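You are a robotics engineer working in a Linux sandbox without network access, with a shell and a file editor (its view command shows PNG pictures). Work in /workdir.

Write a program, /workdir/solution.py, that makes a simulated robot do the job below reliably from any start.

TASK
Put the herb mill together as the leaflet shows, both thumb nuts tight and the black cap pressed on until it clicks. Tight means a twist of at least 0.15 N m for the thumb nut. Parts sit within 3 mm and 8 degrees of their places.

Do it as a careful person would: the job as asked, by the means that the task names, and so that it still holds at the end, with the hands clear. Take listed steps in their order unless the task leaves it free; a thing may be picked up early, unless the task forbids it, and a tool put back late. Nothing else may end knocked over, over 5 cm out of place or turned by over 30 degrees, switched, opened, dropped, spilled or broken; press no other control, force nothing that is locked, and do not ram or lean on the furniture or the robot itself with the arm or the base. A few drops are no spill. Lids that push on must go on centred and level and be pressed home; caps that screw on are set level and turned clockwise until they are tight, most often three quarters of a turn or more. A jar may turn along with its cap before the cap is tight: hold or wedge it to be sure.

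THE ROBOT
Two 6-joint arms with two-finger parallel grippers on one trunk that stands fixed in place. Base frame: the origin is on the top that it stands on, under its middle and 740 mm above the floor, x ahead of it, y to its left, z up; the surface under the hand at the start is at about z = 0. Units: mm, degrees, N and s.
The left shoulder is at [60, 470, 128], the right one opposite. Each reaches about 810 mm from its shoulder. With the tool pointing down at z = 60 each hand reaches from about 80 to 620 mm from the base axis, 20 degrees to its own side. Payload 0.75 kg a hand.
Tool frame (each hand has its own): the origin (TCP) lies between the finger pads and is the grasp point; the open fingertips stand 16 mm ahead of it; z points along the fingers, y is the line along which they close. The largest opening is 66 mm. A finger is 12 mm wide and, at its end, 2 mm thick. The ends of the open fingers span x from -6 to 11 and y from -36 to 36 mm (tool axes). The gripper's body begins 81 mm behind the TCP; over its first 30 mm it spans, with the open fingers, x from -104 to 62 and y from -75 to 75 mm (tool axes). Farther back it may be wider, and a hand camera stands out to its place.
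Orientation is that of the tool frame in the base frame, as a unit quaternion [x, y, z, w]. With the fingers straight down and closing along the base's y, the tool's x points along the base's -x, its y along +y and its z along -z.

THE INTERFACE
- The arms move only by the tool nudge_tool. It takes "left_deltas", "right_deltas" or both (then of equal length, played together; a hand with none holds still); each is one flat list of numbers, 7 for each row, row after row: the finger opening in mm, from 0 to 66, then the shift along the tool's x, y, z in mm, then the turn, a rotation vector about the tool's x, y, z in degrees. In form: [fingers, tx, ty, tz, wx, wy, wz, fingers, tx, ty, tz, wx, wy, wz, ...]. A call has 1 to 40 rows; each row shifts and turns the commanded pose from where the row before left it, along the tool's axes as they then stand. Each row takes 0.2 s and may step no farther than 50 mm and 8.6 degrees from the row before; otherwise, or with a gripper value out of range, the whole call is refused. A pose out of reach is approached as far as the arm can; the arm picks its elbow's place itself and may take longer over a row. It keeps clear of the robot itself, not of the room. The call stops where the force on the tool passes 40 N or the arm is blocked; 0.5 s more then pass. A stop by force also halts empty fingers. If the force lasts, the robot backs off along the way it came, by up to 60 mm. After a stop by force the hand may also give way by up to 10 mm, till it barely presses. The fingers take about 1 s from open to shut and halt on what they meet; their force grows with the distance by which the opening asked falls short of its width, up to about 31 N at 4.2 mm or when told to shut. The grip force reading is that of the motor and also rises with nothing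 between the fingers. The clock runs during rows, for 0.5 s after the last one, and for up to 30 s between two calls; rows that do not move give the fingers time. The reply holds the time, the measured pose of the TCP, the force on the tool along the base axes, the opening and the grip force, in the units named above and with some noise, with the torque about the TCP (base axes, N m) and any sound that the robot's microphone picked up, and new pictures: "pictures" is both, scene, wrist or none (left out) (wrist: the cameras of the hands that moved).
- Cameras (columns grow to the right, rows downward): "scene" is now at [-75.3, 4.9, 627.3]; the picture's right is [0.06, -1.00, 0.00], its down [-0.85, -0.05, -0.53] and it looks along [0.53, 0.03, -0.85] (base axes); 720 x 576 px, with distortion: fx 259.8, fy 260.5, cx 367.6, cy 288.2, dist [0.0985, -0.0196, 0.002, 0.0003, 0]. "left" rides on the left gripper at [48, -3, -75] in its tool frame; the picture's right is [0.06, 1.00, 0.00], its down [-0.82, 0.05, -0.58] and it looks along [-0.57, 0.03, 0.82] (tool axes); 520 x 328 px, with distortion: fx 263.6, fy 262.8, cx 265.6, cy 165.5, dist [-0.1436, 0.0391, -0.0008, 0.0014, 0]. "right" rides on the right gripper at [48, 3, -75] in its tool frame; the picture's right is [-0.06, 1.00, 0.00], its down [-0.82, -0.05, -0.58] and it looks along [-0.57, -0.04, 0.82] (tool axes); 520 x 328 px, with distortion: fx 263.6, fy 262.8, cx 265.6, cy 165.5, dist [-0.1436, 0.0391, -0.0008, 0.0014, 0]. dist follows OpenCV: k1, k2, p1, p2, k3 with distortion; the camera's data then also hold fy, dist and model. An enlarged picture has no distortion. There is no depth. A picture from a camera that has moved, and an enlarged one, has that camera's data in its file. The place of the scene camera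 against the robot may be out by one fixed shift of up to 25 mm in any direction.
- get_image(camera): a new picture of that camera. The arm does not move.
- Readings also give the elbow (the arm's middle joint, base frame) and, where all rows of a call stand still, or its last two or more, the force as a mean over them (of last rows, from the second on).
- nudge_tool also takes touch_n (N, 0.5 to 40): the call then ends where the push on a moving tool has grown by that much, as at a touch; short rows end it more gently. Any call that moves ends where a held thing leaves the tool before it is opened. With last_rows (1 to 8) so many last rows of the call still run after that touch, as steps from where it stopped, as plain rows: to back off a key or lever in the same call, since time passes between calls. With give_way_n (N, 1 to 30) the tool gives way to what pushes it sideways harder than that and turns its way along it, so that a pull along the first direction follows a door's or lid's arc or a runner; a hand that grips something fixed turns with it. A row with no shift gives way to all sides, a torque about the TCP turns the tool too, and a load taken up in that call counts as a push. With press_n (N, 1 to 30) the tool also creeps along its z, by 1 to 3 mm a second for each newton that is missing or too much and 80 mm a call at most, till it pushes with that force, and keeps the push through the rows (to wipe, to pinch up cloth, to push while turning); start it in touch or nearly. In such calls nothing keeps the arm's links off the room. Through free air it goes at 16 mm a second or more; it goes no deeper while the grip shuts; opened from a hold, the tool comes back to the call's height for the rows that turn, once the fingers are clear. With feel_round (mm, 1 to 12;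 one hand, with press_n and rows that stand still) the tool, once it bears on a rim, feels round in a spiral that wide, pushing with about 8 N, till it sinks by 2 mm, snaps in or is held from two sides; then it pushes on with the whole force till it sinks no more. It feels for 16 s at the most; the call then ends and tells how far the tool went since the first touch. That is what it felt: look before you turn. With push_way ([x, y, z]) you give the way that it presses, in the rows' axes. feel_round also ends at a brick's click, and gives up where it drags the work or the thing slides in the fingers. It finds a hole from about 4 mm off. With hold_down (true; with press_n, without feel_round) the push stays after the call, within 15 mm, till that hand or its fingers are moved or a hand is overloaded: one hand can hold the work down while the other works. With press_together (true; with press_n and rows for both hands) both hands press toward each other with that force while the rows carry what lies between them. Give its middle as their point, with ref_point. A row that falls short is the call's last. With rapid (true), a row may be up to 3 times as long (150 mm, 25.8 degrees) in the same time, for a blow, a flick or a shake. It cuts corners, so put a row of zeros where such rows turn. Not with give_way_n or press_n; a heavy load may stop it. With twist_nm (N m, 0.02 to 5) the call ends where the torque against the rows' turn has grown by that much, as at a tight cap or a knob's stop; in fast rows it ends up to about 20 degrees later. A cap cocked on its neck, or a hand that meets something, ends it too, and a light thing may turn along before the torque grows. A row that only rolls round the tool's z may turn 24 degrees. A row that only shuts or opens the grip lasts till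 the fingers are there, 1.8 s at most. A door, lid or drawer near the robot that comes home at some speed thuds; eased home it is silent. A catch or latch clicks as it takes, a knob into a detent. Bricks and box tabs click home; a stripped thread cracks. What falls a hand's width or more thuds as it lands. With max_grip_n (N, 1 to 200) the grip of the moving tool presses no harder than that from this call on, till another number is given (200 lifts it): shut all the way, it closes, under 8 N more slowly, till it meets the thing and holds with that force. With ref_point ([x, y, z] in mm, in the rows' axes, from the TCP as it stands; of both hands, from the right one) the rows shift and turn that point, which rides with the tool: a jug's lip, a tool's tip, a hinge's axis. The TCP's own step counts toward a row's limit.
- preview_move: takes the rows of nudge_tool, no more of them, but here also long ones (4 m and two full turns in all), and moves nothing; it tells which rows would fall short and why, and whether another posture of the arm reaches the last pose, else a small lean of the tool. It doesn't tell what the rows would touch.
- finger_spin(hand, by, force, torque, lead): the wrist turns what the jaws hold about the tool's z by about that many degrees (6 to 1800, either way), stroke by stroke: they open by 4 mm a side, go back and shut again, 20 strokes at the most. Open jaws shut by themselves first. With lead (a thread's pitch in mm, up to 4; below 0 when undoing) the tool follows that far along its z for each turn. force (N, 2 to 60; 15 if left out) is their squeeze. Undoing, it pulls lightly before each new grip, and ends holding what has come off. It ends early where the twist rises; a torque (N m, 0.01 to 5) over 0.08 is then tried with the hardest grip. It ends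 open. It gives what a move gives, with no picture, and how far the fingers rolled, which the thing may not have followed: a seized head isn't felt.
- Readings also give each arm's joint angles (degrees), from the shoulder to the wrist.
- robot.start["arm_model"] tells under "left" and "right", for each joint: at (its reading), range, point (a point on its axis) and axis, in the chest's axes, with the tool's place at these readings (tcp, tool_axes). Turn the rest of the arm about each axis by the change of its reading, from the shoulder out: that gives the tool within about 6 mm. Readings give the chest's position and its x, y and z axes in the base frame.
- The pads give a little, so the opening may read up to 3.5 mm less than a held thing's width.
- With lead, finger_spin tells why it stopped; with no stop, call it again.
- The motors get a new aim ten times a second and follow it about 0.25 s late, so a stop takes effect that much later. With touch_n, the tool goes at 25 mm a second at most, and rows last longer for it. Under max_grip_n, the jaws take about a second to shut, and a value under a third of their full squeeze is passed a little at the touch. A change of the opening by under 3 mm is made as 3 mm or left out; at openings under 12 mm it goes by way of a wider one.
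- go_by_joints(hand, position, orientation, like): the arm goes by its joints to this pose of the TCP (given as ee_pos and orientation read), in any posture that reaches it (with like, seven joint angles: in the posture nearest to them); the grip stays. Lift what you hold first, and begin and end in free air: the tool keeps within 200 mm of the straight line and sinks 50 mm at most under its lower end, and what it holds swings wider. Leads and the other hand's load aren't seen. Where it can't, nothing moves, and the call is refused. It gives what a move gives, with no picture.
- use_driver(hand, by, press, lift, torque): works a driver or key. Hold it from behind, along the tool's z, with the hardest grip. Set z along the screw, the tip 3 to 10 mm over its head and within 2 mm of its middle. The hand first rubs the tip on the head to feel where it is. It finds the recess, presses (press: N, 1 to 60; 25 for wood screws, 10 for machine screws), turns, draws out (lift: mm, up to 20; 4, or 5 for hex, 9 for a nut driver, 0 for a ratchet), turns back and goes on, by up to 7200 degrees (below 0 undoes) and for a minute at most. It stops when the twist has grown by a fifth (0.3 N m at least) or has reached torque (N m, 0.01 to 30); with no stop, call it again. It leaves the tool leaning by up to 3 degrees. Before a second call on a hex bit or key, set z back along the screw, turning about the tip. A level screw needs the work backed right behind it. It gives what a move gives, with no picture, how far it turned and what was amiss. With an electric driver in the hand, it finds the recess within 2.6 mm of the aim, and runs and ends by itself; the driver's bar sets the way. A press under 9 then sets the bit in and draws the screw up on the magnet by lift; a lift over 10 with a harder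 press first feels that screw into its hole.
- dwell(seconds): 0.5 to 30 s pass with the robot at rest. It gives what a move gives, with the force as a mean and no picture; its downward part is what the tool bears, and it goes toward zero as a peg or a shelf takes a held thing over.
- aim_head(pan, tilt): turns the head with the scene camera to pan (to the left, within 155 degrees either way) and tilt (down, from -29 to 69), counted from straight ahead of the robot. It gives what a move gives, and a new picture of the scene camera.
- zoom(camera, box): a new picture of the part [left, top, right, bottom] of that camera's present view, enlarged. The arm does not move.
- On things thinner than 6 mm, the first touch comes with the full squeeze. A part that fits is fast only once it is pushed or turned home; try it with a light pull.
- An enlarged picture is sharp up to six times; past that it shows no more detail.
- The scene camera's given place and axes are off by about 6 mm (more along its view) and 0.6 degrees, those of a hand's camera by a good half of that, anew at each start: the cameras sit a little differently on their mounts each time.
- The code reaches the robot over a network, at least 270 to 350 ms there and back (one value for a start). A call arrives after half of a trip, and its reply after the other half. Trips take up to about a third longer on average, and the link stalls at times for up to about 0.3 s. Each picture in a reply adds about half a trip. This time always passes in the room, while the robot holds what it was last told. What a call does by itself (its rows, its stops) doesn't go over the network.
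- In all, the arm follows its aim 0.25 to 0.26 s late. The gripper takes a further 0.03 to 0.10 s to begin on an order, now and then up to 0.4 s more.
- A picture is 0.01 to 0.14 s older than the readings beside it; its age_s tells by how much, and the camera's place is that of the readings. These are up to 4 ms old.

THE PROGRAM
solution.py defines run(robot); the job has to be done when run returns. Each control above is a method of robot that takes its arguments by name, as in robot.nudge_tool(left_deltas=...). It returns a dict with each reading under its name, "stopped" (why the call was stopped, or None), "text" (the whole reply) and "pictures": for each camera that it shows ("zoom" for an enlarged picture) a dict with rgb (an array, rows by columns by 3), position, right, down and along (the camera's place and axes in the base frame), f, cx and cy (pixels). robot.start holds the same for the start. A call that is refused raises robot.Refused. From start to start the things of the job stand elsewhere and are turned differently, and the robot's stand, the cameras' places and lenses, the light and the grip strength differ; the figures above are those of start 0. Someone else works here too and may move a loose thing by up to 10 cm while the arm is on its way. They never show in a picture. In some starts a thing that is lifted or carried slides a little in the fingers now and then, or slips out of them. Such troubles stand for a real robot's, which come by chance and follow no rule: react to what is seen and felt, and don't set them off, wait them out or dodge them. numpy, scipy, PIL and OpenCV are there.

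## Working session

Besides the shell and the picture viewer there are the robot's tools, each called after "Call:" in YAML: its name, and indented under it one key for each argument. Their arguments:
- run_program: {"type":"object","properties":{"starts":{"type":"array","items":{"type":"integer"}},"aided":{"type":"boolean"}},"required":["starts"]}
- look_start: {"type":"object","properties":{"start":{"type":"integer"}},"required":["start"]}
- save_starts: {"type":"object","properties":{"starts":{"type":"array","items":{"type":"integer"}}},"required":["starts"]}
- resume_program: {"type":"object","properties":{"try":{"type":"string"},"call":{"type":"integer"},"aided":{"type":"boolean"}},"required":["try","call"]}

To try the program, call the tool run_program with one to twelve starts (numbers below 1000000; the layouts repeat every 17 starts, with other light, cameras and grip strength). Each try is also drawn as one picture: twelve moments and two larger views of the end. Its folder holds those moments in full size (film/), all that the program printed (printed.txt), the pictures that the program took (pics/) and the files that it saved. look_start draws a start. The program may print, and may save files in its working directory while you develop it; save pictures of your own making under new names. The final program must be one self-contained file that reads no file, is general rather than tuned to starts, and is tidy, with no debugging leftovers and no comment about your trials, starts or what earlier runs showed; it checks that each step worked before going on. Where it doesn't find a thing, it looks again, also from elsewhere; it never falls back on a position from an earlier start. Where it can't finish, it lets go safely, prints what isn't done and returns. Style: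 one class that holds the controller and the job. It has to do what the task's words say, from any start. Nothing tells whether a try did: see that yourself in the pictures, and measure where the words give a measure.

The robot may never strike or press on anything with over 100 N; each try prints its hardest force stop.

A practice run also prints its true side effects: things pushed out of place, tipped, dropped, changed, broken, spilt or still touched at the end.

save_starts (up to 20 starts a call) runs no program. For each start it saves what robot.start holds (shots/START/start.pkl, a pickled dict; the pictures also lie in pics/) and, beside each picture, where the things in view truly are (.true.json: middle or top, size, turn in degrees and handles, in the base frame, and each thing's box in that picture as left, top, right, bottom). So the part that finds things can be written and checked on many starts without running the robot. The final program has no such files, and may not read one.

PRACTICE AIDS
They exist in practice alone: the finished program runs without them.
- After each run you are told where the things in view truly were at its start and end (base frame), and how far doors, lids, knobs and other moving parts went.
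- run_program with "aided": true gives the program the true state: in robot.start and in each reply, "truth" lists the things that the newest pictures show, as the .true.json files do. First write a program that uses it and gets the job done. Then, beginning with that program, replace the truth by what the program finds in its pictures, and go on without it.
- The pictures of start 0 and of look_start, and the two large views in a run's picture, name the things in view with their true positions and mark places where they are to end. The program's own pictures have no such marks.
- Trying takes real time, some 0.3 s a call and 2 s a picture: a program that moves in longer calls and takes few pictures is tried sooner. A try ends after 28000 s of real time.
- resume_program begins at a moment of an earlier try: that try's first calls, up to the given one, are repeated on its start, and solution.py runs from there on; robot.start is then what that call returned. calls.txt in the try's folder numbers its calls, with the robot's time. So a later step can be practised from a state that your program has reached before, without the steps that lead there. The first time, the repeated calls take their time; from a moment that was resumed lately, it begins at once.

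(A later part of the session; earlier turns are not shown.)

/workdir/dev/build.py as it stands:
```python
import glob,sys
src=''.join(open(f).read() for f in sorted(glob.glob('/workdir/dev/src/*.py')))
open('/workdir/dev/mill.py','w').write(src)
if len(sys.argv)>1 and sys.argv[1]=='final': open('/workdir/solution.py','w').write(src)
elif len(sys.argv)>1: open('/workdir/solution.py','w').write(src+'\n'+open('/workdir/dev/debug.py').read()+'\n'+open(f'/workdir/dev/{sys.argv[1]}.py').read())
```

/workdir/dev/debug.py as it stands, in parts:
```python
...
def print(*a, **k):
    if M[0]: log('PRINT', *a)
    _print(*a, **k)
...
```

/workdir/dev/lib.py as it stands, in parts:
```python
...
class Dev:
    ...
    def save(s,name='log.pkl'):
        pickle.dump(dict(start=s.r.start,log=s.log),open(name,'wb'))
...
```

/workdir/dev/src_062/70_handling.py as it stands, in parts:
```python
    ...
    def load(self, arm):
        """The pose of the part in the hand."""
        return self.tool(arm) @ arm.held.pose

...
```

```bash
cd /workdir/dev; python3 build.py final; ls /workdir/shots; ls /workdir/shots/7 /workdir/shots/7/pics; cat /workdir/shots/7/pics/000_scene.true.json | python3 -c "
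import json,sys
d=json.load(sys.stdin); d=d['things'] if isinstance(d,dict) else d
for t in d: print({k:v for k,v in t.items() if k!='handles'})"
```

```text
0
1
10
11
12
13
14
15
16
2
3
4
5
6
7
8
9
/workdir/shots/7:
pics
start.pkl

/workdir/shots/7/pics:
000_left.json
000_left.png
000_left.true.json
000_right.json
000_right.png
000_right.true.json
000_scene.json
000_scene.png
000_scene.true.json
{'name': 'mill box', 'centre': [215.0, 194.0, 19.0], 'size': [58.0, 105.0, 38.0], 'yaw': 22.0, 'tilt': 0, 'foot_top_z': [0.0, 38.0], 'box': [268, 286, 321, 325]}
{'name': 'burr spindle', 'centre': [361.0, 44.0, 66.0], 'size': [30.0, 30.0, 115.0], 'yaw': -163.0, 'tilt': 0, 'foot_top_z': [8.0, 123.0], 'box': [372, 227, 377, 256]}
{'name': 'burr ring', 'centre': [160.0, -133.0, 10.0], 'size': [46.0, 46.0, 20.0], 'yaw': 128.0, 'tilt': 0, 'foot_top_z': [0.0, 20.0], 'box': [436, 339, 461, 365]}
{'name': 'mill hopper', 'centre': [370.0, 397.0, 24.0], 'size': [139.0, 72.0, 48.0], 'yaw': 78.0, 'tilt': 0, 'foot_top_z': [0.0, 48.0], 'box': [204, 217, 257, 252]}
{'name': 'hopper lid', 'centre': [202.0, 335.0, 8.0], 'size': [74.0, 74.0, 15.0], 'yaw': 118.0, 'tilt': 0, 'foot_top_z': [0.0, 15.0], 'box': [214, 291, 250, 322]}
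{'name': 'setting collar', 'centre': [302.0, -103.0, 5.0], 'size': [34.0, 34.0, 10.0], 'yaw': -5.0, 'tilt': 0, 'foot_top_z': [0.0, 10.0], 'box': [428, 283, 444, 297]}
{'name': 'crank handle', 'centre': [254.0, -172.0, 17.0], 'size': [77.0, 22.0, 33.0], 'yaw': -22.0, 'tilt': 0, 'foot_top_z': [0.0, 33.0], 'box': [457, 294, 481, 330]}
{'name': 'thumb nut', 'centre': [536.0, -237.0, 7.0], 'size': [24.0, 24.0, 14.0], 'yaw': 32.0, 'tilt': 0, 'foot_top_z': [0.0, 14.0], 'box': [488, 212, 499, 221]}
{'name': 'thumb nut', 'centre': [309.0, -288.0, 7.0], 'size': [24.0, 24.0, 14.0], 'yaw': -168.0, 'tilt': 0, 'foot_top_z': [0.0, 14.0], 'box': [516, 291, 529, 303]}
{'name': 'spindle cap', 'centre': [421.0, -58.0, 8.0], 'size': [18.0, 18.0, 15.0], 'yaw': -148.0, 'tilt': 0, 'foot_top_z': [0.0, 15.0], 'box': [416, 241, 423, 250]}
{'name': 'spindle rest', 'centre': [420.0, -130.0, 11.0], 'size': [64.0, 64.0, 22.0], 'yaw': -90.0, 'tilt': 0, 'foot_top_z': [0.0, 22.0], 'box': [435, 233, 464, 263]}
{'name': 'leaflet', 'centre': [586.0, 128.0, 133.0], 'size': [420.0, 193.0, 265.0], 'yaw': -95.0, 'tilt': 0, 'foot_top_z': [0.0, 265.0], 'box': [262, 66, 460, 231]}
```

Call:
look_start:
  start: 7

```text
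clock: 0.0
left_ee_pos: [326.6, 135.3, 246.9]
left_orientation: [0.002, 1.0, 0.008, -0.007]
left_contact_force: [-0.4, -0.2, 0.4]
left_ft_torque: [0.0, -0.04, 0.01]
left_gripper_width: 66.0
left_finger_force: 0.1
left_joint angles: [51.4, 15.0, 0.0, 66.5, 0.1, 99.7, 51.2]
left_elbow: [143.9, 364.2, 402.0]
right_ee_pos: [331.5, -118.4, 247.0]
right_orientation: [-0.004, 1.0, -0.007, -0.007]
right_contact_force: [0.7, 0.6, 0.0]
right_ft_torque: [0.01, -0.01, 0.01]
right_gripper_width: 66.0
right_finger_force: 0.0
right_joint angles: [52.3, 18.8, 0.0, 60.9, 0.1, 101.5, 51.7]
right_elbow: [154.0, -349.1, 393.0]
chest position: [0.1, -0.0, 128.0]
chest axes: [[1.0, -0.0002, 0.0], [0.0002, 1.0, 0.0], [0.0, 0.0, 1.0]]
head pan, tilt: [7.9, 60.1]
pictures: runs/063_start7/pics/000_scene.png, runs/063_start7/pics/000_right.png, runs/063_start7/pics/000_left.png
```

```bash
cd /workdir; python3 -c "
from PIL import Image
a=Image.open('shots/7/pics/000_scene.png').crop((320,190,440,300)).resize((720,660),Image.LANCZOS)
b=Image.open('shots/7/pics/000_left.png'); c=Image.open('shots/7/pics/000_right.png')
m=Image.new('RGB',(1240,660)); m.paste(a,(0,0)); m.paste(b,(720,0)); m.paste(c,(720,330)); m.save('m.png')"; ls runs/061_start75/ | head -30; ls runs/061_start75/pics | head -40
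```

```text
calls.txt
film
film.png
log.txt
o0165_orient.jpg
o0165_search_mill.jpg
o0192_found_spindle.jpg
o0195_found_spindle.jpg
o0199_inspect.jpg
o0201_inspect.jpg
o0224_orient.jpg
o0224_search_mill.jpg
o0354_orient.jpg
o0354_search_mill.jpg
pics
printed.txt
solution.py
st
000_left.json
000_left.png
000_right.json
000_right.png
000_scene.json
000_scene.png
001_scene.json
001_scene.png
007_scene.json
007_scene.png
008_zoom.json
008_zoom.png
009_zoom.json
009_zoom.png
010_zoom.json
010_zoom.png
011_zoom.json
011_zoom.png
012_zoom.json
012_zoom.png
013_zoom.json
013_zoom.png
014_zoom.json
014_zoom.png
016_zoom.json
016_zoom.png
020_zoom.json
020_zoom.png
022_zoom.json
022_zoom.png
024_zoom.json
024_zoom.png
027_zoom.json
027_zoom.png
030_zoom.json
030_zoom.png
032_zoom.json
032_zoom.png
035_zoom.json
035_zoom.png
```

View /workdir/m.png

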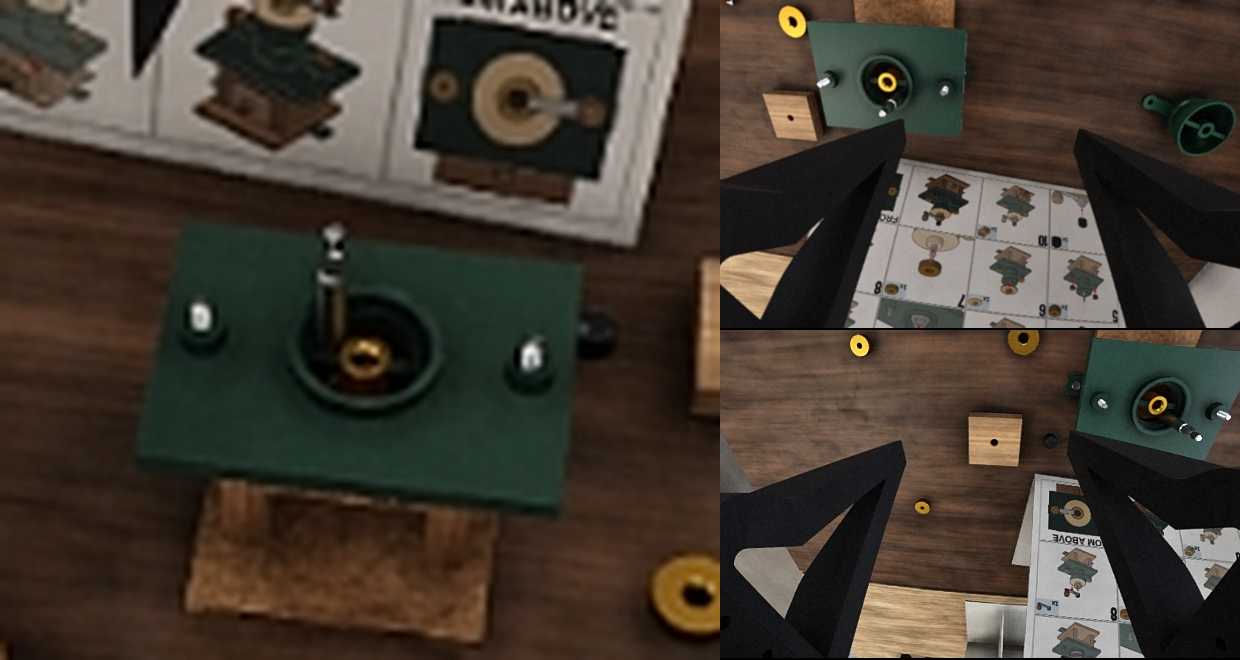

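```bash
cd /workdir/dev; cat src/40_arm.py src/50_controller.py
```

```text
# --------------------------------------------------------------- the arms

SIDES = {"left": 1, "right": -1}
SHOULDER = np.array([60.0, 470.0, 128.0])
UPPER_ARM, FOREARM, HAND = np.array([59.55, 300.0]), 300.0, 199.7
LINKS = np.array([(0, 0, 0), (59.55, 0, 300), (200, 0, 0), (100, 0, 0), (104.7, 0, 0), (95, 0, 0)])
FLANGE = np.array([[0.0, 0, 1], [0, 1, 0], [-1, 0, 0]])
JOINT_LOW = np.array([-62, -90, 22, -100, 15, -168])
JOINT_HIGH = np.array([76, 64, 170, 100, 116, 168])
STIFFNESS = np.array([43, 265, 227, 78, 37, 10.4])      # N m per radian


def chain(side, q):
    """The tool's pose in the base frame, with each joint's place and axis."""
    sign = SIDES[side]
    axes, place, points, ways = np.eye(3), SHOULDER * [1, sign, 1], [], []
    for way, angle, link in zip(([0, 0, -sign], [0, 1, 0], [0, 1, 0], [-sign, 0, 0], [0, 1, 0], [-sign, 0, 0]),
                                q - [0, 0, 90, 0, 0, 0], LINKS):
        points.append(place)
        ways.append(axes @ way)
        axes = axes @ turn(np.multiply(way, angle))
        place = place + axes @ link
    return Record(pose=frame(place, axes @ FLANGE), points=np.array(points), axes=np.array(ways))


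def joints_for(side, poses):
    """The joint angles that give a pose in the base frame (or each of many), or that come nearest to it."""
    sign, upper = SIDES[side], norm(UPPER_ARM)
    x, y, z = np.moveaxis(poses[..., :3, 3] - HAND * poses[..., :3, 2] - SHOULDER * [1, sign, 1], -1, 0)
    out = np.hypot(x, y)
    span = np.hypot(out, z)
    rise = np.arctan2(z, out) + np.arccos(np.clip((upper ** 2 + span ** 2 - FOREARM ** 2) / (2 * upper * span), -1, 1))
    shoulder = np.radians(heading(UPPER_ARM)) - rise
    yaw, pitch = np.arctan2(y, x), np.arctan2(upper * np.sin(rise) - z, out - upper * np.cos(rise))
    ahead, left, up = np.moveaxis(poses[..., :3, :3] @ FLANGE.T, (-2, -1), (0, 1))
    ahead, left = np.cos(yaw) * ahead + np.sin(yaw) * left, np.cos(yaw) * left - np.sin(yaw) * ahead
    ahead, up = np.cos(pitch) * ahead - np.sin(pitch) * up, np.cos(pitch) * up + np.sin(pitch) * ahead
    return np.degrees(np.stack([-sign * yaw, shoulder, pitch - shoulder + np.pi / 2, -sign * np.arctan2(left[0], -up[0]),
                                np.arccos(np.clip(ahead[0], -1, 1)), -sign * np.arctan2(ahead[1], ahead[2])], -1))


def strain(q):
    """How awkward a posture is: it grows as joints near their limits, and is infinite beyond them."""
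    room = np.minimum(q - JOINT_LOW, JOINT_HIGH - q)
    return np.where(room > 0, [3, 1, 5, 1, 3, 2] * np.exp(-np.abs(room) / [3, 8, 14, 25, 9, 9]), np.inf).sum(-1)


def within_limits(q):
    return bool(strain(q) < np.inf)


def jacobian(side, q, point=(0, 0, 0)):
    """How a point of the tool shifts (mm) and turns (degrees) for a degree of each joint."""
    arm = chain(side, q)
    return np.r_[np.radians(np.cross(arm.axes, carry(arm.pose, point) - arm.points)).T, arm.axes.T]


def gravity(side, q):
    """The torque (N m) that the arm's weight puts on each joint."""
    arm = chain(side, q)
    p = arm.points
    centres = [0.25 * p[1] + 0.75 * p[2], (p[2] + p[3]) / 2, (p[3] + p[4]) / 2, (p[4] + p[5]) / 2,
               carry(arm.pose, [-8, 0, -95])]
    torque = np.zeros(6)
    for link, (mass, centre) in enumerate(zip((0.8, 0.32, 0.41, 0.12, 0.75), centres), 2):
        torque[:link] += mass * 9.81e-3 * np.sum(arm.axes * np.cross(UP, centre - p), 1)[:link]
    return torque


def trunk_cloud():
    """Points on the camera mast and on the feet of the arms."""
    mast = lathe([(48, 0), (48, 60), (40, 60), (40, 620)], sides=16)
    feet = [lathe([(112, 0), (112, 15), (75, 15), (75, 150), (0, 170)], SHOULDER[:2] * [1, sign], 24)
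            for sign in (1, -1)]
    return surface(solid([mast, *feet], 1000), 12)


TRUNK = trunk_cloud()


# ---------------------------------------------------------------- the job

PARKED = np.array([20.0, -20.0, 70.0, 0.0, 100.0, 0.0])
ATTEMPTS = 9            # at each part
SIDE_LIMIT = 590.0      # no part of an arm goes farther than this to the side of the base


class Trouble(Exception):
    """A step did not go as it should."""


class Stuck(Trouble):
    """There seems to be no way to go on."""


class MillAssembler:
    """Controls both arms and their cameras, and assembles the mill with them."""

    def __init__(self, robot):
        self.robot = robot
        self.state = robot.start
        self.base = HOME            # the robot's base
        self.head_error = HOME      # takes the head camera's read pose to its true one
        self.things = {}            # name: Record(kind, pose) of all that stands on the table or the mill
        self.fitted = []            # the names of the parts that are in their places
        self.vacant = []            # the places at which a part was thought to be, but could not be taken up
        self.glances = []           # the place looked at and the direction of each search with a hand's camera
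        self.tried = []             # the part, the hand and its direction of each attempt at the mill
        self.last_held = np.zeros(3)    # where a part was last known to be in a hand
        self.snapped = False        # whether the microphone has picked up a click
        self.balked = False         # whether the nut in work would not run down its stud
        self.arms = [self.new_arm(side) for side in SIDES]

    # ---------------------------------------------------------- readings

    def new_arm(self, side):
        read = self.read_pose(side)
        return Record(
            side=side, q=joints_for(side, read), aim=read, adrift=True, opening=66.0, held=None,
            mount=inverse(read) @ make_view(self.state["pictures"][side]).pose,
            errors=np.zeros(15), sightings=[], finger_fit=None, local=HOME,
            friction=np.array([[0, -0.2, -0.2, -0.7, -1.0, 0], np.zeros(6), [0.25, 0.45, 0.45, 0.15, 0.15, 0.25]]).T,
            doubt=np.tile(np.diag([0.1, 0.3, 0.12]) ** 2, (6, 1, 1)))

    def read_pose(self, side):
        return frame(self.state[side + "_ee_pos"], Rotation.from_quat(self.state[side + "_orientation"]).as_matrix())

    def call(self, control, **arguments):
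        reply = getattr(self.robot, control)(**arguments)
        self.snapped |= bool(re.search(r"heard:.*(snap|click)", reply["text"]))
        if "left_ee_pos" in reply:
            self.state = reply
            for arm in self.arms:
                arm.q = joints_for(arm.side, self.read_pose(arm.side))
                if arm.held:
                    self.last_held = self.load(arm)[:3, 3]
        return reply

    def width(self, arm):
        return self.state[arm.side + "_gripper_width"]

    def tool(self, arm, q=None, errors=None):
        """Where the tool truly is at the given or the present joint readings."""
        errors = arm.errors if errors is None else errors
        reading = chain(arm.side, (arm.q if q is None else q) + errors[3:9]).pose
        return arm.local @ frame(errors[:3]) @ self.base @ reading

    def joints(self, arm, pose):
        """The joint readings at which the tool truly has the pose."""
        return joints_for(arm.side, inverse(arm.local @ frame(arm.errors[:3]) @ self.base) @ pose) - arm.errors[3:9]

    def camera_mount(self, arm, errors=None):
        return shifted(arm.mount, (arm.errors if errors is None else errors)[9:])

    def other(self, arm):
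        return self.arms[arm is self.arms[0]]

    # ------------------------------------------------------------ moving

    def lag_terms(self, arm, q, ways):
        """What each joint's lag behind its aim depends on: its load, a constant, and its way of turning."""
        load = gravity(arm.side, q)
        return np.c_[load, np.ones(6), ways * [1, 0.3 + 0.14 * abs(load[1]), 1, 1, 1, 1]]

    def lag(self, arm, q, ways):
        return np.sum(self.lag_terms(arm, q, ways) * arm.friction, 1)

    def learn_lag(self, arm, before, ways, runs):
        """Update each joint's sag and friction from where it came to rest."""
        terms = self.lag_terms(arm, arm.q, ways)
        surprise = joints_for(arm.side, arm.aim) - arm.q - self.lag(arm, arm.q, ways)
        for j in np.flatnonzero(ways):
            moved = runs[j] > 0.6 or (arm.q[j] - before[j]) * ways[j] > 0.08
            if moved or surprise[j] * ways[j] > 0:
                doubt = arm.doubt[j] + np.diag([0, 0.05 + min(runs[j], 20) * 0.01, 0.02]) ** 2
                gain = doubt @ terms[j] / (terms[j] @ doubt @ terms[j] + 0.1 ** 2)
                arm.friction[j] += gain * (surprise[j] + (0 if moved else 0.05 * ways[j]))
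                arm.doubt[j] = doubt - np.outer(gain, terms[j] @ doubt)

    def play(self, arm, aims, still=1, **options):
        """Send the arm through the aims (joint angles). Returns why it stopped, if it did."""
        rows = []
        for aim in aims:
            pose = chain(arm.side, aim).pose
            step, arm.aim = inverse(arm.aim) @ pose, pose
            shift, swing = step[:3, 3], rotvec(step)
            count = int(max(norm(shift) / 45, norm(swing) / 8.2)) + 1
            rows += [[arm.opening, *(shift @ turn(swing * k / count) / count), *(swing / count)] for k in range(count)]
        rows += [[arm.opening, 0, 0, 0, 0, 0, 0]] * still
        for first in range(0, len(rows), 40):
            stopped = self.nudge(arm, np.ravel(rows[first:first + 40]), **options)
            if stopped:
                return stopped
        return None

    def nudge(self, arm, rows, **options):
        """Play rows of the robot's own kind. Returns why it stopped, if it did."""
        reply = self.call("nudge_tool", **{arm.side + "_deltas": rows.tolist()}, **options)
        stopped = reply["stopped"] or ("out of reach" if "out of reach" in reply["text"] else None)
        if stopped:
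            arm.aim, arm.adrift = self.read_pose(arm.side), True
            arm.doubt[:, 1, 1] += 1.0
            if "left the tool" in stopped and arm.held:
                name, arm.held = arm.held.name, None
                raise Trouble(f"the {name} slipped out of the fingers")
        return stopped

    def follow(self, arm, path, push=None, free=True, still=1):
        """Follow a path of joint readings, aiming ahead of each joint by its sag and friction.

        push is a force to be exerted at the end; free means that nothing is touched.
        """
        before, last, ways, runs, aims = arm.q, arm.q, np.zeros(6), np.zeros(6), []
        for q in path:
            moving = np.abs(q - last) > 0.04
            new_ways = np.where(moving, np.sign(q - last), ways)
            runs = runs * (new_ways == ways) + np.abs(q - last) * moving
            ways, last = new_ways, np.where(moving, q, last)
            aims.append(q + self.lag(arm, q, ways))
        if len(path) > 1:
            first = path[min(2, len(path) - 1)] - before
            aims.insert(0, before + self.lag(arm, before, 0.7 * np.sign(first) * (np.abs(first) > 0.1)))
        if push is not None:
            aims[-1] = aims[-1] + self.give(arm, push)
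        stopped = self.play(arm, aims, still)
        if stopped:
            raise (Stuck if "force" in stopped else Trouble)(f"the {arm.side} arm was stopped: {stopped}")
        if free and push is None:
            self.learn_lag(arm, before, ways, runs)

    def give(self, arm, force):
        """How far each joint's aim must lie ahead for the fingertips to exert the force."""
        torque = jacobian(arm.side, arm.q, UP * 12)[:3].T @ np.degrees(force) / 1000
        return np.degrees(torque / STIFFNESS)

    def line(self, arm, start, end, step=8.0):
        """The joint readings along a straight line between two poses of the tool."""
        change = difference(end, start)
        count = int(max(norm(change[:3]) / step, norm(change[3:]) / 5)) + 1
        return [self.joints(arm, shifted(start, change * k / count)) for k in range(1, count + 1)]

    def slide(self, arm, pose, step=8.0, **options):
        self.follow(arm, self.line(arm, self.tool(arm), pose, step), **options)

    def settle(self, arm, pose, point=(0, 0, 0), within=0.3, height=1.5):
        """Bring a point of the tool to where the pose has it; the last bit is done with three joints."""
        for _ in range(7):
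            miss = carry(pose, point) - carry(self.tool(arm), point)
            swing = norm(difference(pose, self.tool(arm))[3:])
            if norm(miss[:2]) < within and abs(miss[2]) < height and swing < 1.5:
                break
            if norm(miss[:2]) > 2.5 or abs(miss[2]) > 5 or swing > 1.5:
                self.follow(arm, [self.joints(arm, pose)])
            else:
                self.follow(arm, [arm.q + self.fine_step(arm, miss, point, abs(miss[2]) > 0.6 * height)])

    def fine_step(self, arm, shift, point, with_shoulder=True):
        """A small shift of a point of the tool, made by the wrist and, for the height, the shoulder."""
        used = [1, 3, 4] if with_shoulder else [3, 4]
        slopes = (self.base[:3, :3] @ jacobian(arm.side, arm.q + arm.errors[3:9], point)[:3])[:len(used), used]
        step = np.zeros(6)
        step[used] = np.linalg.solve(slopes.T @ slopes + 0.05 * np.eye(len(used)), slopes.T @ shift[:len(used)])
        return step

    def set_fingers(self, arm, opening, **options):
        arm.opening = float(opening)
        self.play(arm, [], still=2, **options)

    def take_up_aim(self, arm):
        """Give the arm an absolute aim, so that the steps that follow start from a known one."""
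        aim = arm.q + self.lag(arm, arm.q, np.zeros(6))
        pose = chain(arm.side, aim).pose
        try:
            self.call("go_by_joints", hand=arm.side, position=pose[:3, 3].tolist(),
                      orientation=Rotation.from_matrix(pose[:3, :3]).as_quat().tolist(),
                      like=np.insert(aim, 2, 0).tolist())
            arm.aim, arm.adrift = pose, False
        except self.robot.Refused:
            arm.adrift = True

    # ---------------------------------------------------- keeping clear

    def surroundings(self, without=()):
        """Points on all that the hands must keep clear of."""
        clouds = [carry(thing.pose, CLOUDS[thing.kind]) for name, thing in self.things.items() if name not in without]
        cloud = np.concatenate(clouds + [carry(self.base, TRUNK)]).astype(np.float32)
        return Record(cloud=cloud, tree=cKDTree(cloud))

    def clearance(self, arm, q, room, opening=None):
        """The least distance from the arm at these readings to its surroundings and the table.

        With an opening given, the hand counts as empty and open so wide; else it counts as it is.
        """
        if not within_limits(q):
            return -99.0
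        pose, links = self.tool(arm, q), chain(arm.side, q + arm.errors[3:9])
        hull = hand_hull(round(max(self.width(arm), arm.opening) if opening is None else opening))
        corners = carry(pose, hull.corners)
        forearm = links.points[2] + np.linspace(0, 1, 6)[:, None] * (links.points[4] - links.points[2])
        gaps = [hull_gap(hull, pose, room.cloud), norm(forearm[:, :2]).min() - 85, corners[:, 2].min(),
                SIDE_LIMIT - np.abs(carry(inverse(self.base), corners)[:, 1]).max(),
                SIDE_LIMIT - 65 - np.abs(forearm[:, 1]).max()]
        if arm.held and opening is None:
            gaps.append(self.load_gap(arm.held.kind, pose @ arm.held.pose, room))
        return min(gaps)

    @staticmethod
    def load_gap(kind, pose, room, table=True):
        points = carry(pose, CLOUDS[kind][::max(1, len(CLOUDS[kind]) // 250)])
        return min(room.tree.query(points, distance_upper_bound=30)[0].min(), points[:, 2].min() if table else 30, 30)

    def swing(self, arm, start, end, step):
        """Evenly spaced readings between two postures, about the step (mm) apart at the tool."""
        reach = norm(jacobian(arm.side, (start + end) / 2)[:3] @ (end - start))
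        count = int(max(reach / step, norm((end - start)[[0, 3, 4, 5]]) / (0.25 * step))) + 1
        return [start + (end - start) * k / count for k in range(1, count + 1)]

    def route(self, arm, goal, margin):
        """The shortest clear way to a posture, over raised or drawn-in postures at its two ends."""
        room = self.surroundings()
        ends = [Record(q=q, at=self.tool(arm, q)[:3, 3], gap=self.clearance(arm, q, room)) for q in (arm.q, goal)]
        checked = {}

        def clear(a, b, wanted):
            key = (a.tobytes(), b.tobytes(), wanted)
            if key not in checked:
                checked[key] = all(self.clearance(arm, q, room) > min(
                    wanted, *[end.gap - 1.5 + 0.12 * norm(self.tool(arm, q)[:3, 3] - end.at) for end in ends])
                    for q in self.swing(arm, a, b, 14)[::-1])
            return checked[key]

        def stops(q):
            lifted = [self.joints(arm, raised(self.tool(arm, q), h)) for h in (30, 60, 100, 140, 190)]
            drawn = [p + share * (np.r_[p[0], PARKED[1:5], p[5]] - p)
                     for p in (q, lifted[1]) for share in (0.25, 0.5, 1)]
            return [q] + [p for p in lifted + drawn + [PARKED] if within_limits(p)]

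        ways = sorted(([arm.q, a, b, goal] for a, b in product(stops(arm.q), stops(goal))),
                      key=lambda way: norm(np.diff(way, axis=0) * [1, 1, 1, 0.4, 0.4, 0.3]).sum())
        for wanted, (start, a, b, end) in product((margin, margin / 2, 2), ways):
            if clear(start, a, wanted) and clear(b, end, wanted) and clear(a, b, wanted):
                return [(p, q) for p, q in ((start, a), (a, b), (b, end)) if p is not q]
        raise Trouble(f"no clear way for the {arm.side} arm")

    def travel(self, arm, goal):
        """Go to a pose of the tool, or a posture, round whatever is in the way."""
        arm.local = HOME
        goal = self.joints(arm, goal) if goal.ndim == 2 else goal
        if np.abs(goal - arm.q).max() < 0.5:
            return
        if arm.adrift and self.clearance(arm, arm.q, self.surroundings()) > 15:
            self.take_up_aim(arm)
        path = []
        for start, end in self.route(arm, goal, 14 if arm.held else 28):
            path += self.swing(arm, start, end, 20 if arm.held else 28)
            path.append(path[-1])
        self.follow(arm, path, still=0)

    def park(self, arm):
        if np.abs(arm.q - PARKED).max() > 4:
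            self.travel(arm, PARKED.copy())

    # ----------------------------------------------------------- looking

    def look(self, arm, points=None, margin=8.0):
        """A picture from a hand's camera (the head's if arm is None), enlarged round the points."""
        if points is None:
            return self.shoot(arm)
        lens = self.lenses[arm.side if arm else "scene"]
        points = carry(inverse(self.tool(arm) @ self.camera_mount(arm) if arm else self.head_error @ lens.pose), points)
        pixels = np.clip(project(lens, points), 0, lens.size)
        pad = margin * lens.f[0] / max(points[:, 2].mean(), 40)
        return self.shoot(arm, pixels.min(0) - pad, pixels.max(0) + pad)

    def shoot(self, arm, low=None, high=None):
        camera = arm.side if arm else "scene"
        if low is None:
            picture = self.call("get_image", camera=camera)["pictures"][camera]
        else:
            whole = self.lenses[camera].size
            size = whole * np.clip(np.max((high - low) / whole), 1 / 6, 1)
            corner = np.clip((low + high - size) / 2, 0, whole - size)
            picture = self.call("zoom", camera=camera, box=np.r_[corner, corner + size].tolist())["pictures"]["zoom"]
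        view = make_view(picture)
        if arm:
            view.pose = self.tool(arm) @ self.camera_mount(arm)
            view.screens = [(finger_solid(self.width(arm)), self.tool(arm))]
        else:
            view.pose = self.head_error @ view.pose
        return view

    def panorama(self, arm, points, columns, rows):
        """Overlapping enlargements that together show the points."""
        lens = self.lenses[arm.side if arm else "scene"]
        camera = self.tool(arm) @ self.camera_mount(arm) if arm else self.head_error @ lens.pose
        pixels = np.clip(project(lens, carry(inverse(camera), points)), 0, lens.size)
        low, step = pixels.min(0), np.ptp(pixels, axis=0) / [columns, rows]
        return [self.shoot(arm, low + step * (np.array(index) - 0.04), low + step * (np.array(index) + 1.04))
                for index in np.ndindex(columns, rows)]

    def in_the_way(self, view, place, without=()):
        """The solids that may hide something at the place from this view."""
        eye, found = view.pose[:3, 3], list(view.screens)
        for name, thing in self.things.items():
            cloud = CLOUDS[thing.kind]
            middle = carry(thing.pose, cloud.mean(0))
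            share = np.clip((middle - eye) @ (place - eye) / norm(place - eye) ** 2, 0, 1)
            if name not in without and norm(eye + share * (place - eye) - middle) < norm(np.ptp(cloud, axis=0)) / 2 + 60:
                found.append((SHAPES[thing.kind], thing.pose))
        return found

    def vantages(self, arm, point, distance, leans=(0, 20, 40), margin=15.0):
        """Clear postures from which the hand's camera sees the point at this distance, above the fingers."""
        room = self.surroundings()
        ahead = arm.mount[:3, 3] * [1, 0, 1] + distance * np.array([-0.33, 0, 0.94])
        outward = heading(point - carry(self.base, SHOULDER * [1, SIDES[arm.side], 1]))
        for aside, lean in product((0, 30, -30, 60, -60, 100, -100, 140, -140), leans):
            axes = pointing(outward + aside, lean)
            q = self.joints(arm, frame(point - axes @ ahead, axes))
            if self.clearance(arm, q, room) > margin:
                yield q

    # ------------------------------------------------------- calibration

    def find_mill(self):
        """Find the mill with the head's camera, and make it the origin."""
        self.call("aim_head", pan=0, tilt=60)
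        for arm in self.arms:
            self.take_up_aim(arm)
            self.follow(arm, self.swing(arm, arm.q, PARKED, 28))
        view = self.look(None)
        self.lenses = {name: make_view(picture) for name, picture in self.robot.start["pictures"].items()}
        self.lenses["scene"] = view
        shifts, trials = grid(60, 3), []
        for x, y, yaw in product((200, 320, 440), (-120, 0, 120), (-12, 0, 12)):
            scores = sweep(view, view.pose, SHAPES["mill"], upright([x, y, 0], yaw), shifts, 1, count=150)
            trials.append((scores.max(), upright([x, y, 0] + shifts[scores.argmax()], yaw)))
        for _, pose in sorted(trials, key=lambda trial: -trial[0])[:4]:
            close = self.look(None, carry(pose, CLOUDS["mill"]), 25)
            found = resect(close, inverse(pose) @ close.pose, SHAPES["mill"], 25)
            if found.quality > 0.45:
                self.head_error = found.pose @ inverse(close.pose)
                mill = inverse(self.head_error)
                self.base = inverse(upright(mill[:3, 3] * [1, 1, 0], heading(mill[:3, 0])))
                self.things["mill"] = Record(kind="mill", pose=HOME)
                return
        raise Trouble("the mill was not found")

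    def calibrate(self, arm):
        """Learn the errors of the arm's readings from views of its fingers and of the mill."""
        postures = list(self.vantages(arm, UP * 65, 235, (0, 15, 30, 45), 25))
        postures = [q for q in postures if self.tool(arm, q)[2, 3] > 165 and abs(q[5]) < 100]
        done = []
        for q in sorted(postures, key=lambda q: norm(q[3:] - [0, 70, 0]))[:4]:
            self.travel(arm, q)
            if self.measure_mount(arm):
                done.append(q)
                break
        if not done:
            raise Trouble(f"the {arm.side} hand's camera does not see its fingers well enough")
        while len(arm.sightings) < 6 and len(done) < 11:
            first = len(arm.sightings) < 2
            self.sight_mill(arm, self.look(arm, CLOUDS["mill"], 45 if first else 15), 55 if first else 15)
            if len(arm.sightings) < 6:
                done.append(max(postures, key=lambda q: min(norm(q - p) for p in done)))
                self.travel(arm, done[-1])
        if len(arm.sightings) < 4:
            raise Trouble(f"the {arm.side} hand's camera does not see the mill well enough")

    def measure_mount(self, arm):
        """Find how the camera sits on the hand from the fingers at two openings. Returns whether they fit."""
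        def fit_from(start):
            result = fit(lambda x: [(view, shifted(arm.mount, start + x), shape, HOME, ()) for view, shape in shots],
                         [4, 4, 4, 0.4, 0.4, 1], (10, 8, 6, 5, 4, 3, 2, 1.5))
            return Record(errors=start + result.x, quality=np.mean(result.quality), covariance=result.covariance)

        shots, trials = [], []
        for opening in (20, 66):
            self.set_fingers(arm, opening)
            shape = finger_solid(self.width(arm))
            shots.append((self.look(arm, carry(self.tool(arm), finger_solid(66).points), 10), shape))
        shifts = np.concatenate([grid(14, 1) + UP * depth for depth in range(-14, 15, 2)])
        scores = sum(sweep(view, arm.mount, shape, HOME, -shifts, 4) for view, shape in shots)
        for _ in range(6):
            start = shifts[scores.argmax()]
            scores[norm(shifts - start) < 3] = -1
            trials.append(fit_from(np.r_[start, 0, 0, 0]))
        best = max(trials, key=lambda trial: trial.quality)
        arm.errors[9:] = best.errors
        arm.finger_fit = (best.errors, best.covariance + np.diag([0.4, 0.2, 0.4, 0.1, 0.1, 0.1]) ** 2)
        return best.quality > 0.54

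    def sight_mill(self, arm, view, reach):
        """Locate the camera from the mill in the view, and refit the arm's errors to all such sightings."""
        others = view.screens + [(SHAPES[t.kind], t.pose) for name, t in self.things.items()
                                 if name != "mill" and norm(t.pose[:2, 3]) < 70]
        found = resect(view, view.pose, SHAPES["mill"], reach, others)
        if found.quality > 0.45:
            noise = found.covariance + np.diag([0.4, 0.4, 0.4, 0.1, 0.1, 0.1]) ** 2
            arm.sightings.append((arm.q, found.pose, np.linalg.cholesky(np.linalg.inv(noise)).T))
            self.refit(arm)
        return found

    def refit(self, arm):
        arm.local = HOME
        mount, noise = arm.finger_fit
        trust = np.linalg.cholesky(np.linalg.inv(noise)).T

        def misses(errors):
            seen = [weight @ difference(pose, self.tool(arm, q, errors) @ self.camera_mount(arm, errors))
                    for q, pose, weight in arm.sightings]
            seen = [miss / (1 + (norm(miss) / 8) ** 2) ** 0.25 for miss in seen]
            return np.concatenate([*seen, errors[:9] / [15, 15, 2, 1.5, 1, 1, 2, 2, 2], trust @ (errors[9:] - mount)])

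        arm.errors = least_squares(misses, arm.errors, max_nfev=20).x
```

```bash
cd /workdir; grep -l preview_move dev/*.py runs/*/solution.py 2>/dev/null | head -20; grep -l preview runs/*/calls.txt | head; python3 -c "
import pickle
s=pickle.load(open('shots/8/start.pkl','rb'))
print(s['arm_model']['left'])
print(s['text'][:1500])
"
```

```text
runs/013_start0/solution.py
runs/016_start0/solution.py
runs/017_start8/solution.py
runs/013_start0/calls.txt
runs/016_start0/calls.txt
runs/017_start8/calls.txt
{'at': [55.48, 45.13, 0.0, 15.26, 0.1, 120.83, 55.02], 'range': [[-175.0, 175.0], [-104.0, 70.0], [0.0, 0.0], [2.0, 178.0], [-175.0, 175.0], [-105.0, 126.0], [-175.0, 175.0]], 'point': [[60.0, 470.0, -48.0], [60.0, 470.0, 0.0], [60.0, 470.0, 0.0], [204.3, 260.2, 169.5], [302.8, 116.9, 268.3], [352.1, 45.3, 317.7], [350.7, 47.1, 213.0]], 'axis': [[0.0, 0.0, -1.0], [0.8239, 0.5667, 0.0], [0.0, 0.0, 0.0], [0.8239, 0.5667, 0.0], [-0.4927, 0.7163, -0.494], [0.8244, 0.566, -0.0015], [0.0133, -0.0168, 0.9998]], 'slides': [False, False, False, False, False, False, False], 'tcp': [349.5, 48.7, 118.0], 'tool_axes': [[-0.9999, 0.008, 0.0127], [0.0082, 0.9998, 0.0167], [-0.0125, 0.0168, -0.9998]]}
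clock: 0.0
left_ee_pos: [349.4, 48.9, 245.9]
left_orientation: [0.004, 1.0, 0.009, -0.006]
left_contact_force: [0.4, 0.3, -0.8]
left_ft_torque: [-0.06, -0.01, -0.01]
left_gripper_width: 66.0
left_finger_force: 0.0
left_joint angles: [55.5, 45.1, 0.0, 15.3, 0.1, 120.8, 55.0]
left_elbow: [203.9, 260.1, 297.3]
right_ee_pos: [378.0, -396.3, 289.8]
right_orientation: [0.0, 1.0, -0.004, -0.009]
right_contact_force: [-0.6, -0.2, 0.5]
right_ft_torque: [-0.01, 0.03, 0.03]
right_gripper_width: 66.0
right_finger_force: 0.0
right_joint angles: [13.2, -4.5, 0.0, 83.5, -0.1, 102.2, 13.1]
right_elbow: [94.9, -462.0, 432.0]
chest position: [-0.1, -0.2, 127.9]
chest axes: [[1.0, 0.0, 0.0], [0.0, 1.0, 0.0], [0.0, 0.0, 1.0]]
head pan, tilt: [6.7, 67.2]
```

```bash
cd /workdir/runs; for r in 013_start0 016_start0 017_start8; do echo "=== $r"; ls $r; awk '/^def run/,0' $r/solution.py | head -60; echo ---; cat $r/printed.txt | cut -c1-330 | head -50; done
```

```text
=== 013_start0
calls.txt
film
film.png
out.txt
pics
printed.txt
solution.py
def run(robot):
    d=Dev(robot); h='left'; P=np.array([330,150,230.]); R=ori(-55,20); out=open('out.txt','w')
    def sync():
        d.call('go_by_joints',hand=h,position=list(P),orientation=list(Rot.from_matrix(R).as_quat())); d.cmd[h]=(P,R)
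    sync(); q0=ik(h,frame(P,R)); Q=lambda:ik(h,readpose(d.last,h))
    print(robot.preview_move(left_deltas=[66,0,0,1,0,0,0.1,66,0,0,-900,0,0,0]),file=out)
    def goq(q,**k): T=fk(h,q); d.go(h,T[:3,3],T[:3,:3],**k)
    for j,st,n in((5,.1,14),(3,.1,14),(4,.1,14),(4,-.3,6)):
        sync(); a=Q(); E=[]
        for i in range(n): goq(q0+np.eye(6)[j]*st*(i+1)); E.append(Q()-a)
        print('joint',j+1,st,'\n',np.array(E).T,file=out)
    sync(); E=[]
    for i in range(5):
        rows=d.rows(h,P+[0,90,0],ori(-55+24,20))+d.rows(h,P+[0,90,60],ori(-55+24,0))+d.rows(h,P+[0,0,60],R)+d.rows(h,P,R)
        d.call('nudge_tool',left_deltas=[float(x) for r in rows for x in r]); E.append(Q()-q0)
    print('loop\n',np.array(E).T,file=out)
    sync(); E=[]
    for i in range(5):
        rows=d.rows(h,P+[0,90,0],R)+d.rows(h,P+[0,90,60],R)+d.rows(h,P+[0,0,60],R)+d.rows(h,P,R)
        d.call('nudge_tool',left_deltas=[float(x) for r in rows for x in r]); E.append(Q()-q0)
    print('loop shift only\n',np.array(E).T,file=out)
    out.close()
---
=== 016_start0
calls.txt
film
film.png
out.txt
pics
printed.txt
solution.py
def run(robot):
    d=Dev(robot); h='left'; out=open('out.txt','w')
    def sync(h,q):
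        T=fk(h,np.array(q,float)); d.call('go_by_joints',hand=h,position=list(T[:3,3]),orientation=list(Rot.from_matrix(T[:3,:3]).as_quat())); d.cmd[h]=(T[:3,3],T[:3,:3])
    sync('right',[20,-20,70,0,100,0]); q0=np.array([55,9,85,0,70,0.]); sync(h,q0); c0=d.cmd[h]
    def scan(a,b):
        d.cmd[h]=c0; a=np.array(a,float); b=np.array(b,float); qs=np.r_[np.linspace(q0,a,11)[1:],np.linspace(a,b,31)[1:]]; r=[]
        for q in qs: T=fk(h,q); r+=d.rows(h,T[:3,3],T[:3,:3],n=1)
        t=robot.preview_move(left_deltas=[float(x) for k in r for x in k])['text']
        import re; m=re.search(r'\(row (\d+)',t)
        print(a,b,(qs[int(m.group(1))-1],fk(h,qs[int(m.group(1))-1])[:3,3],t[27:150]) if m else 'ok',file=out)
    scan([33,19,78,30,79,-87],[77,19,78,-30,79,85])
    scan([77,19,78,0,79,0],[77,19,78,-60,79,0]); scan([77,19,78,0,79,0],[77,19,78,0,79,160])
    for q5 in(30,80,100,116):
        for s in(1,-1): scan([55,9,65,0,q5,0],[55,9,65,0,q5,160*s])
    for s in(1,-1): scan([55,9,65,0,80,0],[55,9,65,100*s,80,0])
    for q2,q3,q5 in((19,78,79),(0,100,80),(-20,120,80),(35,50,90),(20,100,30)): scan([55,q2,q3,0,q5,0],[145,q2,q3,0,q5,0])
    scan([20,0,100,0,80,0],[20,-30,165,0,45,0]); scan([20,0,100,0,80,0],[20,-10,140,0,110,0]); scan([20,0,100,0,80,0],[20,25,125,0,30,0])
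    out.close()
---
=== 017_start8
calls.txt
film
film.png
out.txt
pics
printed.txt
solution.py
def run(robot):
    d=Dev(robot); out=open('out.txt','w')
    def sync(h,q):
        T=fk(h,np.array(q,float)); d.call('go_by_joints',hand=h,position=list(T[:3,3]),orientation=list(Rot.from_matrix(T[:3,:3]).as_quat())); d.cmd[h]=(T[:3,3],T[:3,:3])
    def scan(a,b,full=False):
        d.cmd[h]=c0; a=np.array(a,float); b=np.array(b,float); qs=np.r_[np.linspace(q0,a,11)[1:],np.linspace(a,b,31)[1:]]; r=[]
        for q in qs: T=fk(h,q); r+=d.rows(h,T[:3,3],T[:3,:3],n=1)
        t=robot.preview_move(**{h+'_deltas':[float(x) for k in r for x in k]})['text']
        m=re.search(r'\(row (\d+)',t)
        print(h,b,(qs[int(m.group(1))-1],t[m.start():][:260 if full else 75]) if m else 'ok',file=out)
    for h,o in(('left','right'),('right','left')):
        sync(o,[20,-20,70,0,100,0]); q0=np.array([55,9,85,0,70,0.]); sync(h,q0); c0=d.cmd[h]
        for q2,q3 in((-50,120),(0,100),(45,40),(60,40)): scan([70,q2,q3,0,80,0],[85,q2,q3,0,80,0])
        scan([0,0,100,0,80,0],[-100,0,100,0,80,0])
        if h=='left':
            for q1 in(82,90,100,115,130): scan([70,-20,120,0,80,0],[q1,-20,120,0,80,0],True)
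    out.close()
---
```

```bash
cd /workdir/runs; for r in 016_start0 017_start8; do echo "=== $r"; cat $r/out.txt | cut -c1-420; done; head -c 1500 013_start0/out.txt
```

```text
=== 016_start0
[ 33.  19.  78.  30.  79. -87.] [ 77.  19.  78. -30.  79.  85.] ok
[77. 19. 78.  0. 79.  0.] [ 77.  19.  78. -60.  79.   0.] ok
[77. 19. 78.  0. 79.  0.] [ 77.  19.  78.   0.  79. 160.] ok
[55.  9. 65.  0. 30.  0.] [ 55.   9.  65.   0.  30. 160.] ok
[55.  9. 65.  0. 30.  0.] [  55.    9.   65.    0.   30. -160.] ok
[55.  9. 65.  0. 80.  0.] [ 55.   9.  65.   0.  80. 160.] ok
[55.  9. 65.  0. 80.  0.] [  55.    9.   65.    0.   80. -160.] ok
[ 55.   9.  65.   0. 100.   0.] [ 55.   9.  65.   0. 100. 160.] ok
[ 55.   9.  65.   0. 100.   0.] [  55.    9.   65.    0.  100. -160.] ok
[ 55.   9.  65.   0. 116.   0.] [ 55.   9.  65.   0. 116. 160.] ok
[ 55.   9.  65.   0. 116.   0.] [  55.    9.   65.    0.  116. -160.] ok
[55.  9. 65.  0. 80.  0.] [ 55.   9.  65. 100.  80.   0.] ok
[55.  9. 65.  0. 80.  0.] [  55.    9.   65. -100.   80.    0.] ok
[55. 19. 78.  0. 79.  0.] [145.  19.  78.   0.  79.   0.] (array([79., 19., 78.,  0., 79.,  0.]), array([149.,  13., 156.]), ' row 18, 19, 20, 21, 22, 23, 24, 25, 26, 27, 28, 29, 30, 31, 32, 33, 34, 35, 36, 37, 38, 39, 40 (row 18: the arm would meet')
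[ 55.   0. 100.   0.  80.   0.] [145.   0. 100.   0.  80.   0.] (array([ 79.,   0., 100.,   0.,  80.,   0.]), array([128., 122., 176.]), ' row 18, 19, 20, 21, 22, 23, 24, 25, 26, 27, 28, 29, 30, 31, 32, 33, 34, 35, 36, 37, 38, 39, 40 (row 18: the arm would meet')
[ 55. -20. 120.   0.  80.   0.] [145. -20. 120.   0.  80.   0.] (array([ 79., -20., 120.,   0.,  80.,   0.]), array([107., 226., 178.]), ' row 18, 19, 20, 21, 22, 23, 24, 25, 26, 27, 28, 29, 30, 31, 32, 33, 34, 35, 36, 37, 38, 39, 40 (row 18: the arm would meet')
[55. 35. 50.  0. 90.  0.] [145.  35.  50.   0.  90.   0.] (array([79., 35., 50.,  0., 90.,  0.]), array([162., -57., 167.]), ' row 18, 19, 20, 21, 22, 23, 24, 25, 26, 27, 28, 29, 30, 31, 32, 33, 34, 35, 36, 37, 38, 39, 40 (row 18: the arm would meet')
[ 55.  20. 100.   0.  30.   0.] [145.  20. 100.   0.  30.   0.] (array([ 79.,  20., 100.,   0.,  30.,   0.]), array([159., -39.,  67.]), ' row 18, 19, 20, 21, 22, 23, 24, 25, 26, 27, 28, 29, 30, 31, 32, 33, 34, 35, 36, 37, 38, 39, 40 (row 18: the arm would meet')
[ 20.   0. 100.   0.  80.   0.] [ 20. -30. 165.   0.  45.   0.] (array([ 20., -28., 161.,   0.,  47.,   0.]), array([184., 425.,  18.]), " row 38, 39, 40 (row 38: the arm would meet the robot's body; short by 9.0 mm and 0.0 degrees; no clear posture reaches the")
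[ 20.   0. 100.   0.  80.   0.] [ 20. -10. 140.   0. 110.   0.] ok
[ 20.   0. 100.   0.  80.   0.] [ 20.  25. 125.   0.  30.   0.] ok
=== 017_start8
left [ 85. -50. 120.   0.  80.   0.] ok
left [ 85.   0. 100.   0.  80.   0.] (array([ 77.5,   0. , 100. ,   0. ,  80. ,   0. ]), "(row 25: the arm would meet the robot's body; short by 3.0 mm and 1.0 degre")
left [85. 45. 40.  0. 80.  0.] (array([77.5, 45. , 40. ,  0. , 80. ,  0. ]), "(row 25: the arm would meet the robot's body; short by 6.0 mm and 0.0 degre")
left [85. 60. 40.  0. 80.  0.] (array([77.5, 60. , 40. ,  0. , 80. ,  0. ]), "(row 25: the arm would meet the robot's body; short by 5.0 mm and 1.0 degre")
left [-100.    0.  100.    0.   80.    0.] (array([-66.7,   0. , 100. ,   0. ,  80. ,   0. ]), "(row 30: the arm would meet the robot's body; short by 6.0 mm and 1.0 degre")
left [ 82. -20. 120.   0.  80.   0.] ok
left [ 90. -20. 120.   0.  80.   0.] (array([ 80., -20., 120.,   0.,  80.,   0.]), "(row 25: the arm would meet the robot's body; short by 3.0 mm and 1.0 degrees; no clear posture reaches the last pose from here; it does with the tool turned by [0.0, 30.0, 0.0] degrees about the base axes)")
left [100. -20. 120.   0.  80.   0.] (array([ 78., -20., 120.,   0.,  80.,   0.]), "(row 18: the arm would meet the robot's body; short by 4.0 mm and 1.0 degrees; no clear posture reaches the last pose from here)")
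left [115. -20. 120.   0.  80.   0.] (array([ 77.5, -20. , 120. ,   0. ,  80. ,   0. ]), "(row 15: the arm would meet the robot's body; short by 3.0 mm and 1.0 degrees; no clear posture reaches the last pose from here)")
left [130. -20. 120.   0.  80.   0.] (array([ 78., -20., 120.,   0.,  80.,   0.]), "(row 14: the arm would meet the robot's body; short by 6.0 mm and 1.0 degrees; no clear posture reaches the last pose from here)")
right [ 85. -50. 120.   0.  80.   0.] ok
right [ 85.   0. 100.   0.  80.   0.] (array([ 77.5,   0. , 100. ,   0. ,  80. ,   0. ]), "(row 25: the arm would meet the robot's body; short by 3.0 mm and 1.0 degre")
right [85. 45. 40.  0. 80.  0.] (array([77.5, 45. , 40. ,  0. , 80. ,  0. ]), "(row 25: the arm would meet the robot's body; short by 5.0 mm and 0.0 degre")
right [85. 60. 40.  0. 80.  0.] (array([77.5, 60. , 40. ,  0. , 80. ,  0. ]), "(row 25: the arm would meet the robot's body; short by 5.0 mm and 1.0 degre")
right [-100.    0.  100.    0.   80.    0.] (array([-66.7,   0. , 100. ,   0. ,  80. ,   0. ]), "(row 30: the arm would meet the robot's body; short by 7.0 mm and 1.0 degre")
{'stopped': None, 'text': 'left hand would fall short: row 2 (row 2: joint 5 at its end (1 is at the shoulder); short by 630.0 mm and 0.0 degrees; no clear posture reaches the last pose from here)', 'left hand would fall short': 'row 2 (row 2: joint 5 at its end (1 is at the shoulder); short by 630.0 mm and 0.0 degrees; no clear posture reaches the last pose from here)', 'pictures': {}}
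joint 6 0.1 
 [[ 0.   -0.01 -0.02 -0.2  -0.21 -0.22 -0.23 -0.24 -0.25 -0.25 -0.24 -0.24 -0.27 -0.27]
 [-0.03 -0.04 -0.06 -0.07 -0.08 -0.21 -0.22 -0.24 -0.25 -0.25 -0.26 -0.26 -0.27 -0.28]
 [ 0.03  0.05  0.07  0.08  0.1   0.2   0.22  0.24  0.24  0.22  0.21  0.21  0.23  0.21]
 [-0.    0.    0.01  0.07  0.07  0.1   0.1   0.11  0.11  0.11  0.04  0.04  0.21  0.21]
 [-0.01 -0.01 -0.01 -0.01 -0.01 -0.14 -0.14 -0.14 -0.13 -0.11 -0.21 -0.21 -0.2  -0.18]
 [ 0.   -0.01 -0.02 -0.22 -0.23  0.01  0.   -0.01 -0.02 -0.02  0.11  0.11  0.72  0.72]]
joint 4 0.1 
 [[-0.03 -0.04 -0.04 -0.02 -0.02 -0.03 -0.02  0.    0.02  0.02  0.02  0.02  0.03  0.03]
 [-0.   -0.02 -0.02 -0.09 -0.09 -0.1  -0.12 -0.15 -0.16 -0.17 -0.17 -0.17 -0.16 -0.16]
 [-0.02 -0.02 -0.05  0.03  0.01  0.01  0.02  0.02  0.04  0.02  0.02  0.02 -0.02 -0.04]
 [ 0.05  0.06  0.06  0.    0.    0.01  0.    0.38  0.33  0.33  0.33  0.63  0.63  0.63]
 [ 0.13  0.14  0.18  0.06  0.08  0.1   0.09  0.11  0.    0.02  0.02  0.16  0.18  0.2 ]
 [-0.04 -0.05 -0.05 -0.02 -0.02 -0.03 -0.01 -0.08 -0.05 -0.05 -0.05 -0.01 -0.    0.  ]]
joint 5 0.1 
 [[ 0.15  0.15  0.14  0
```

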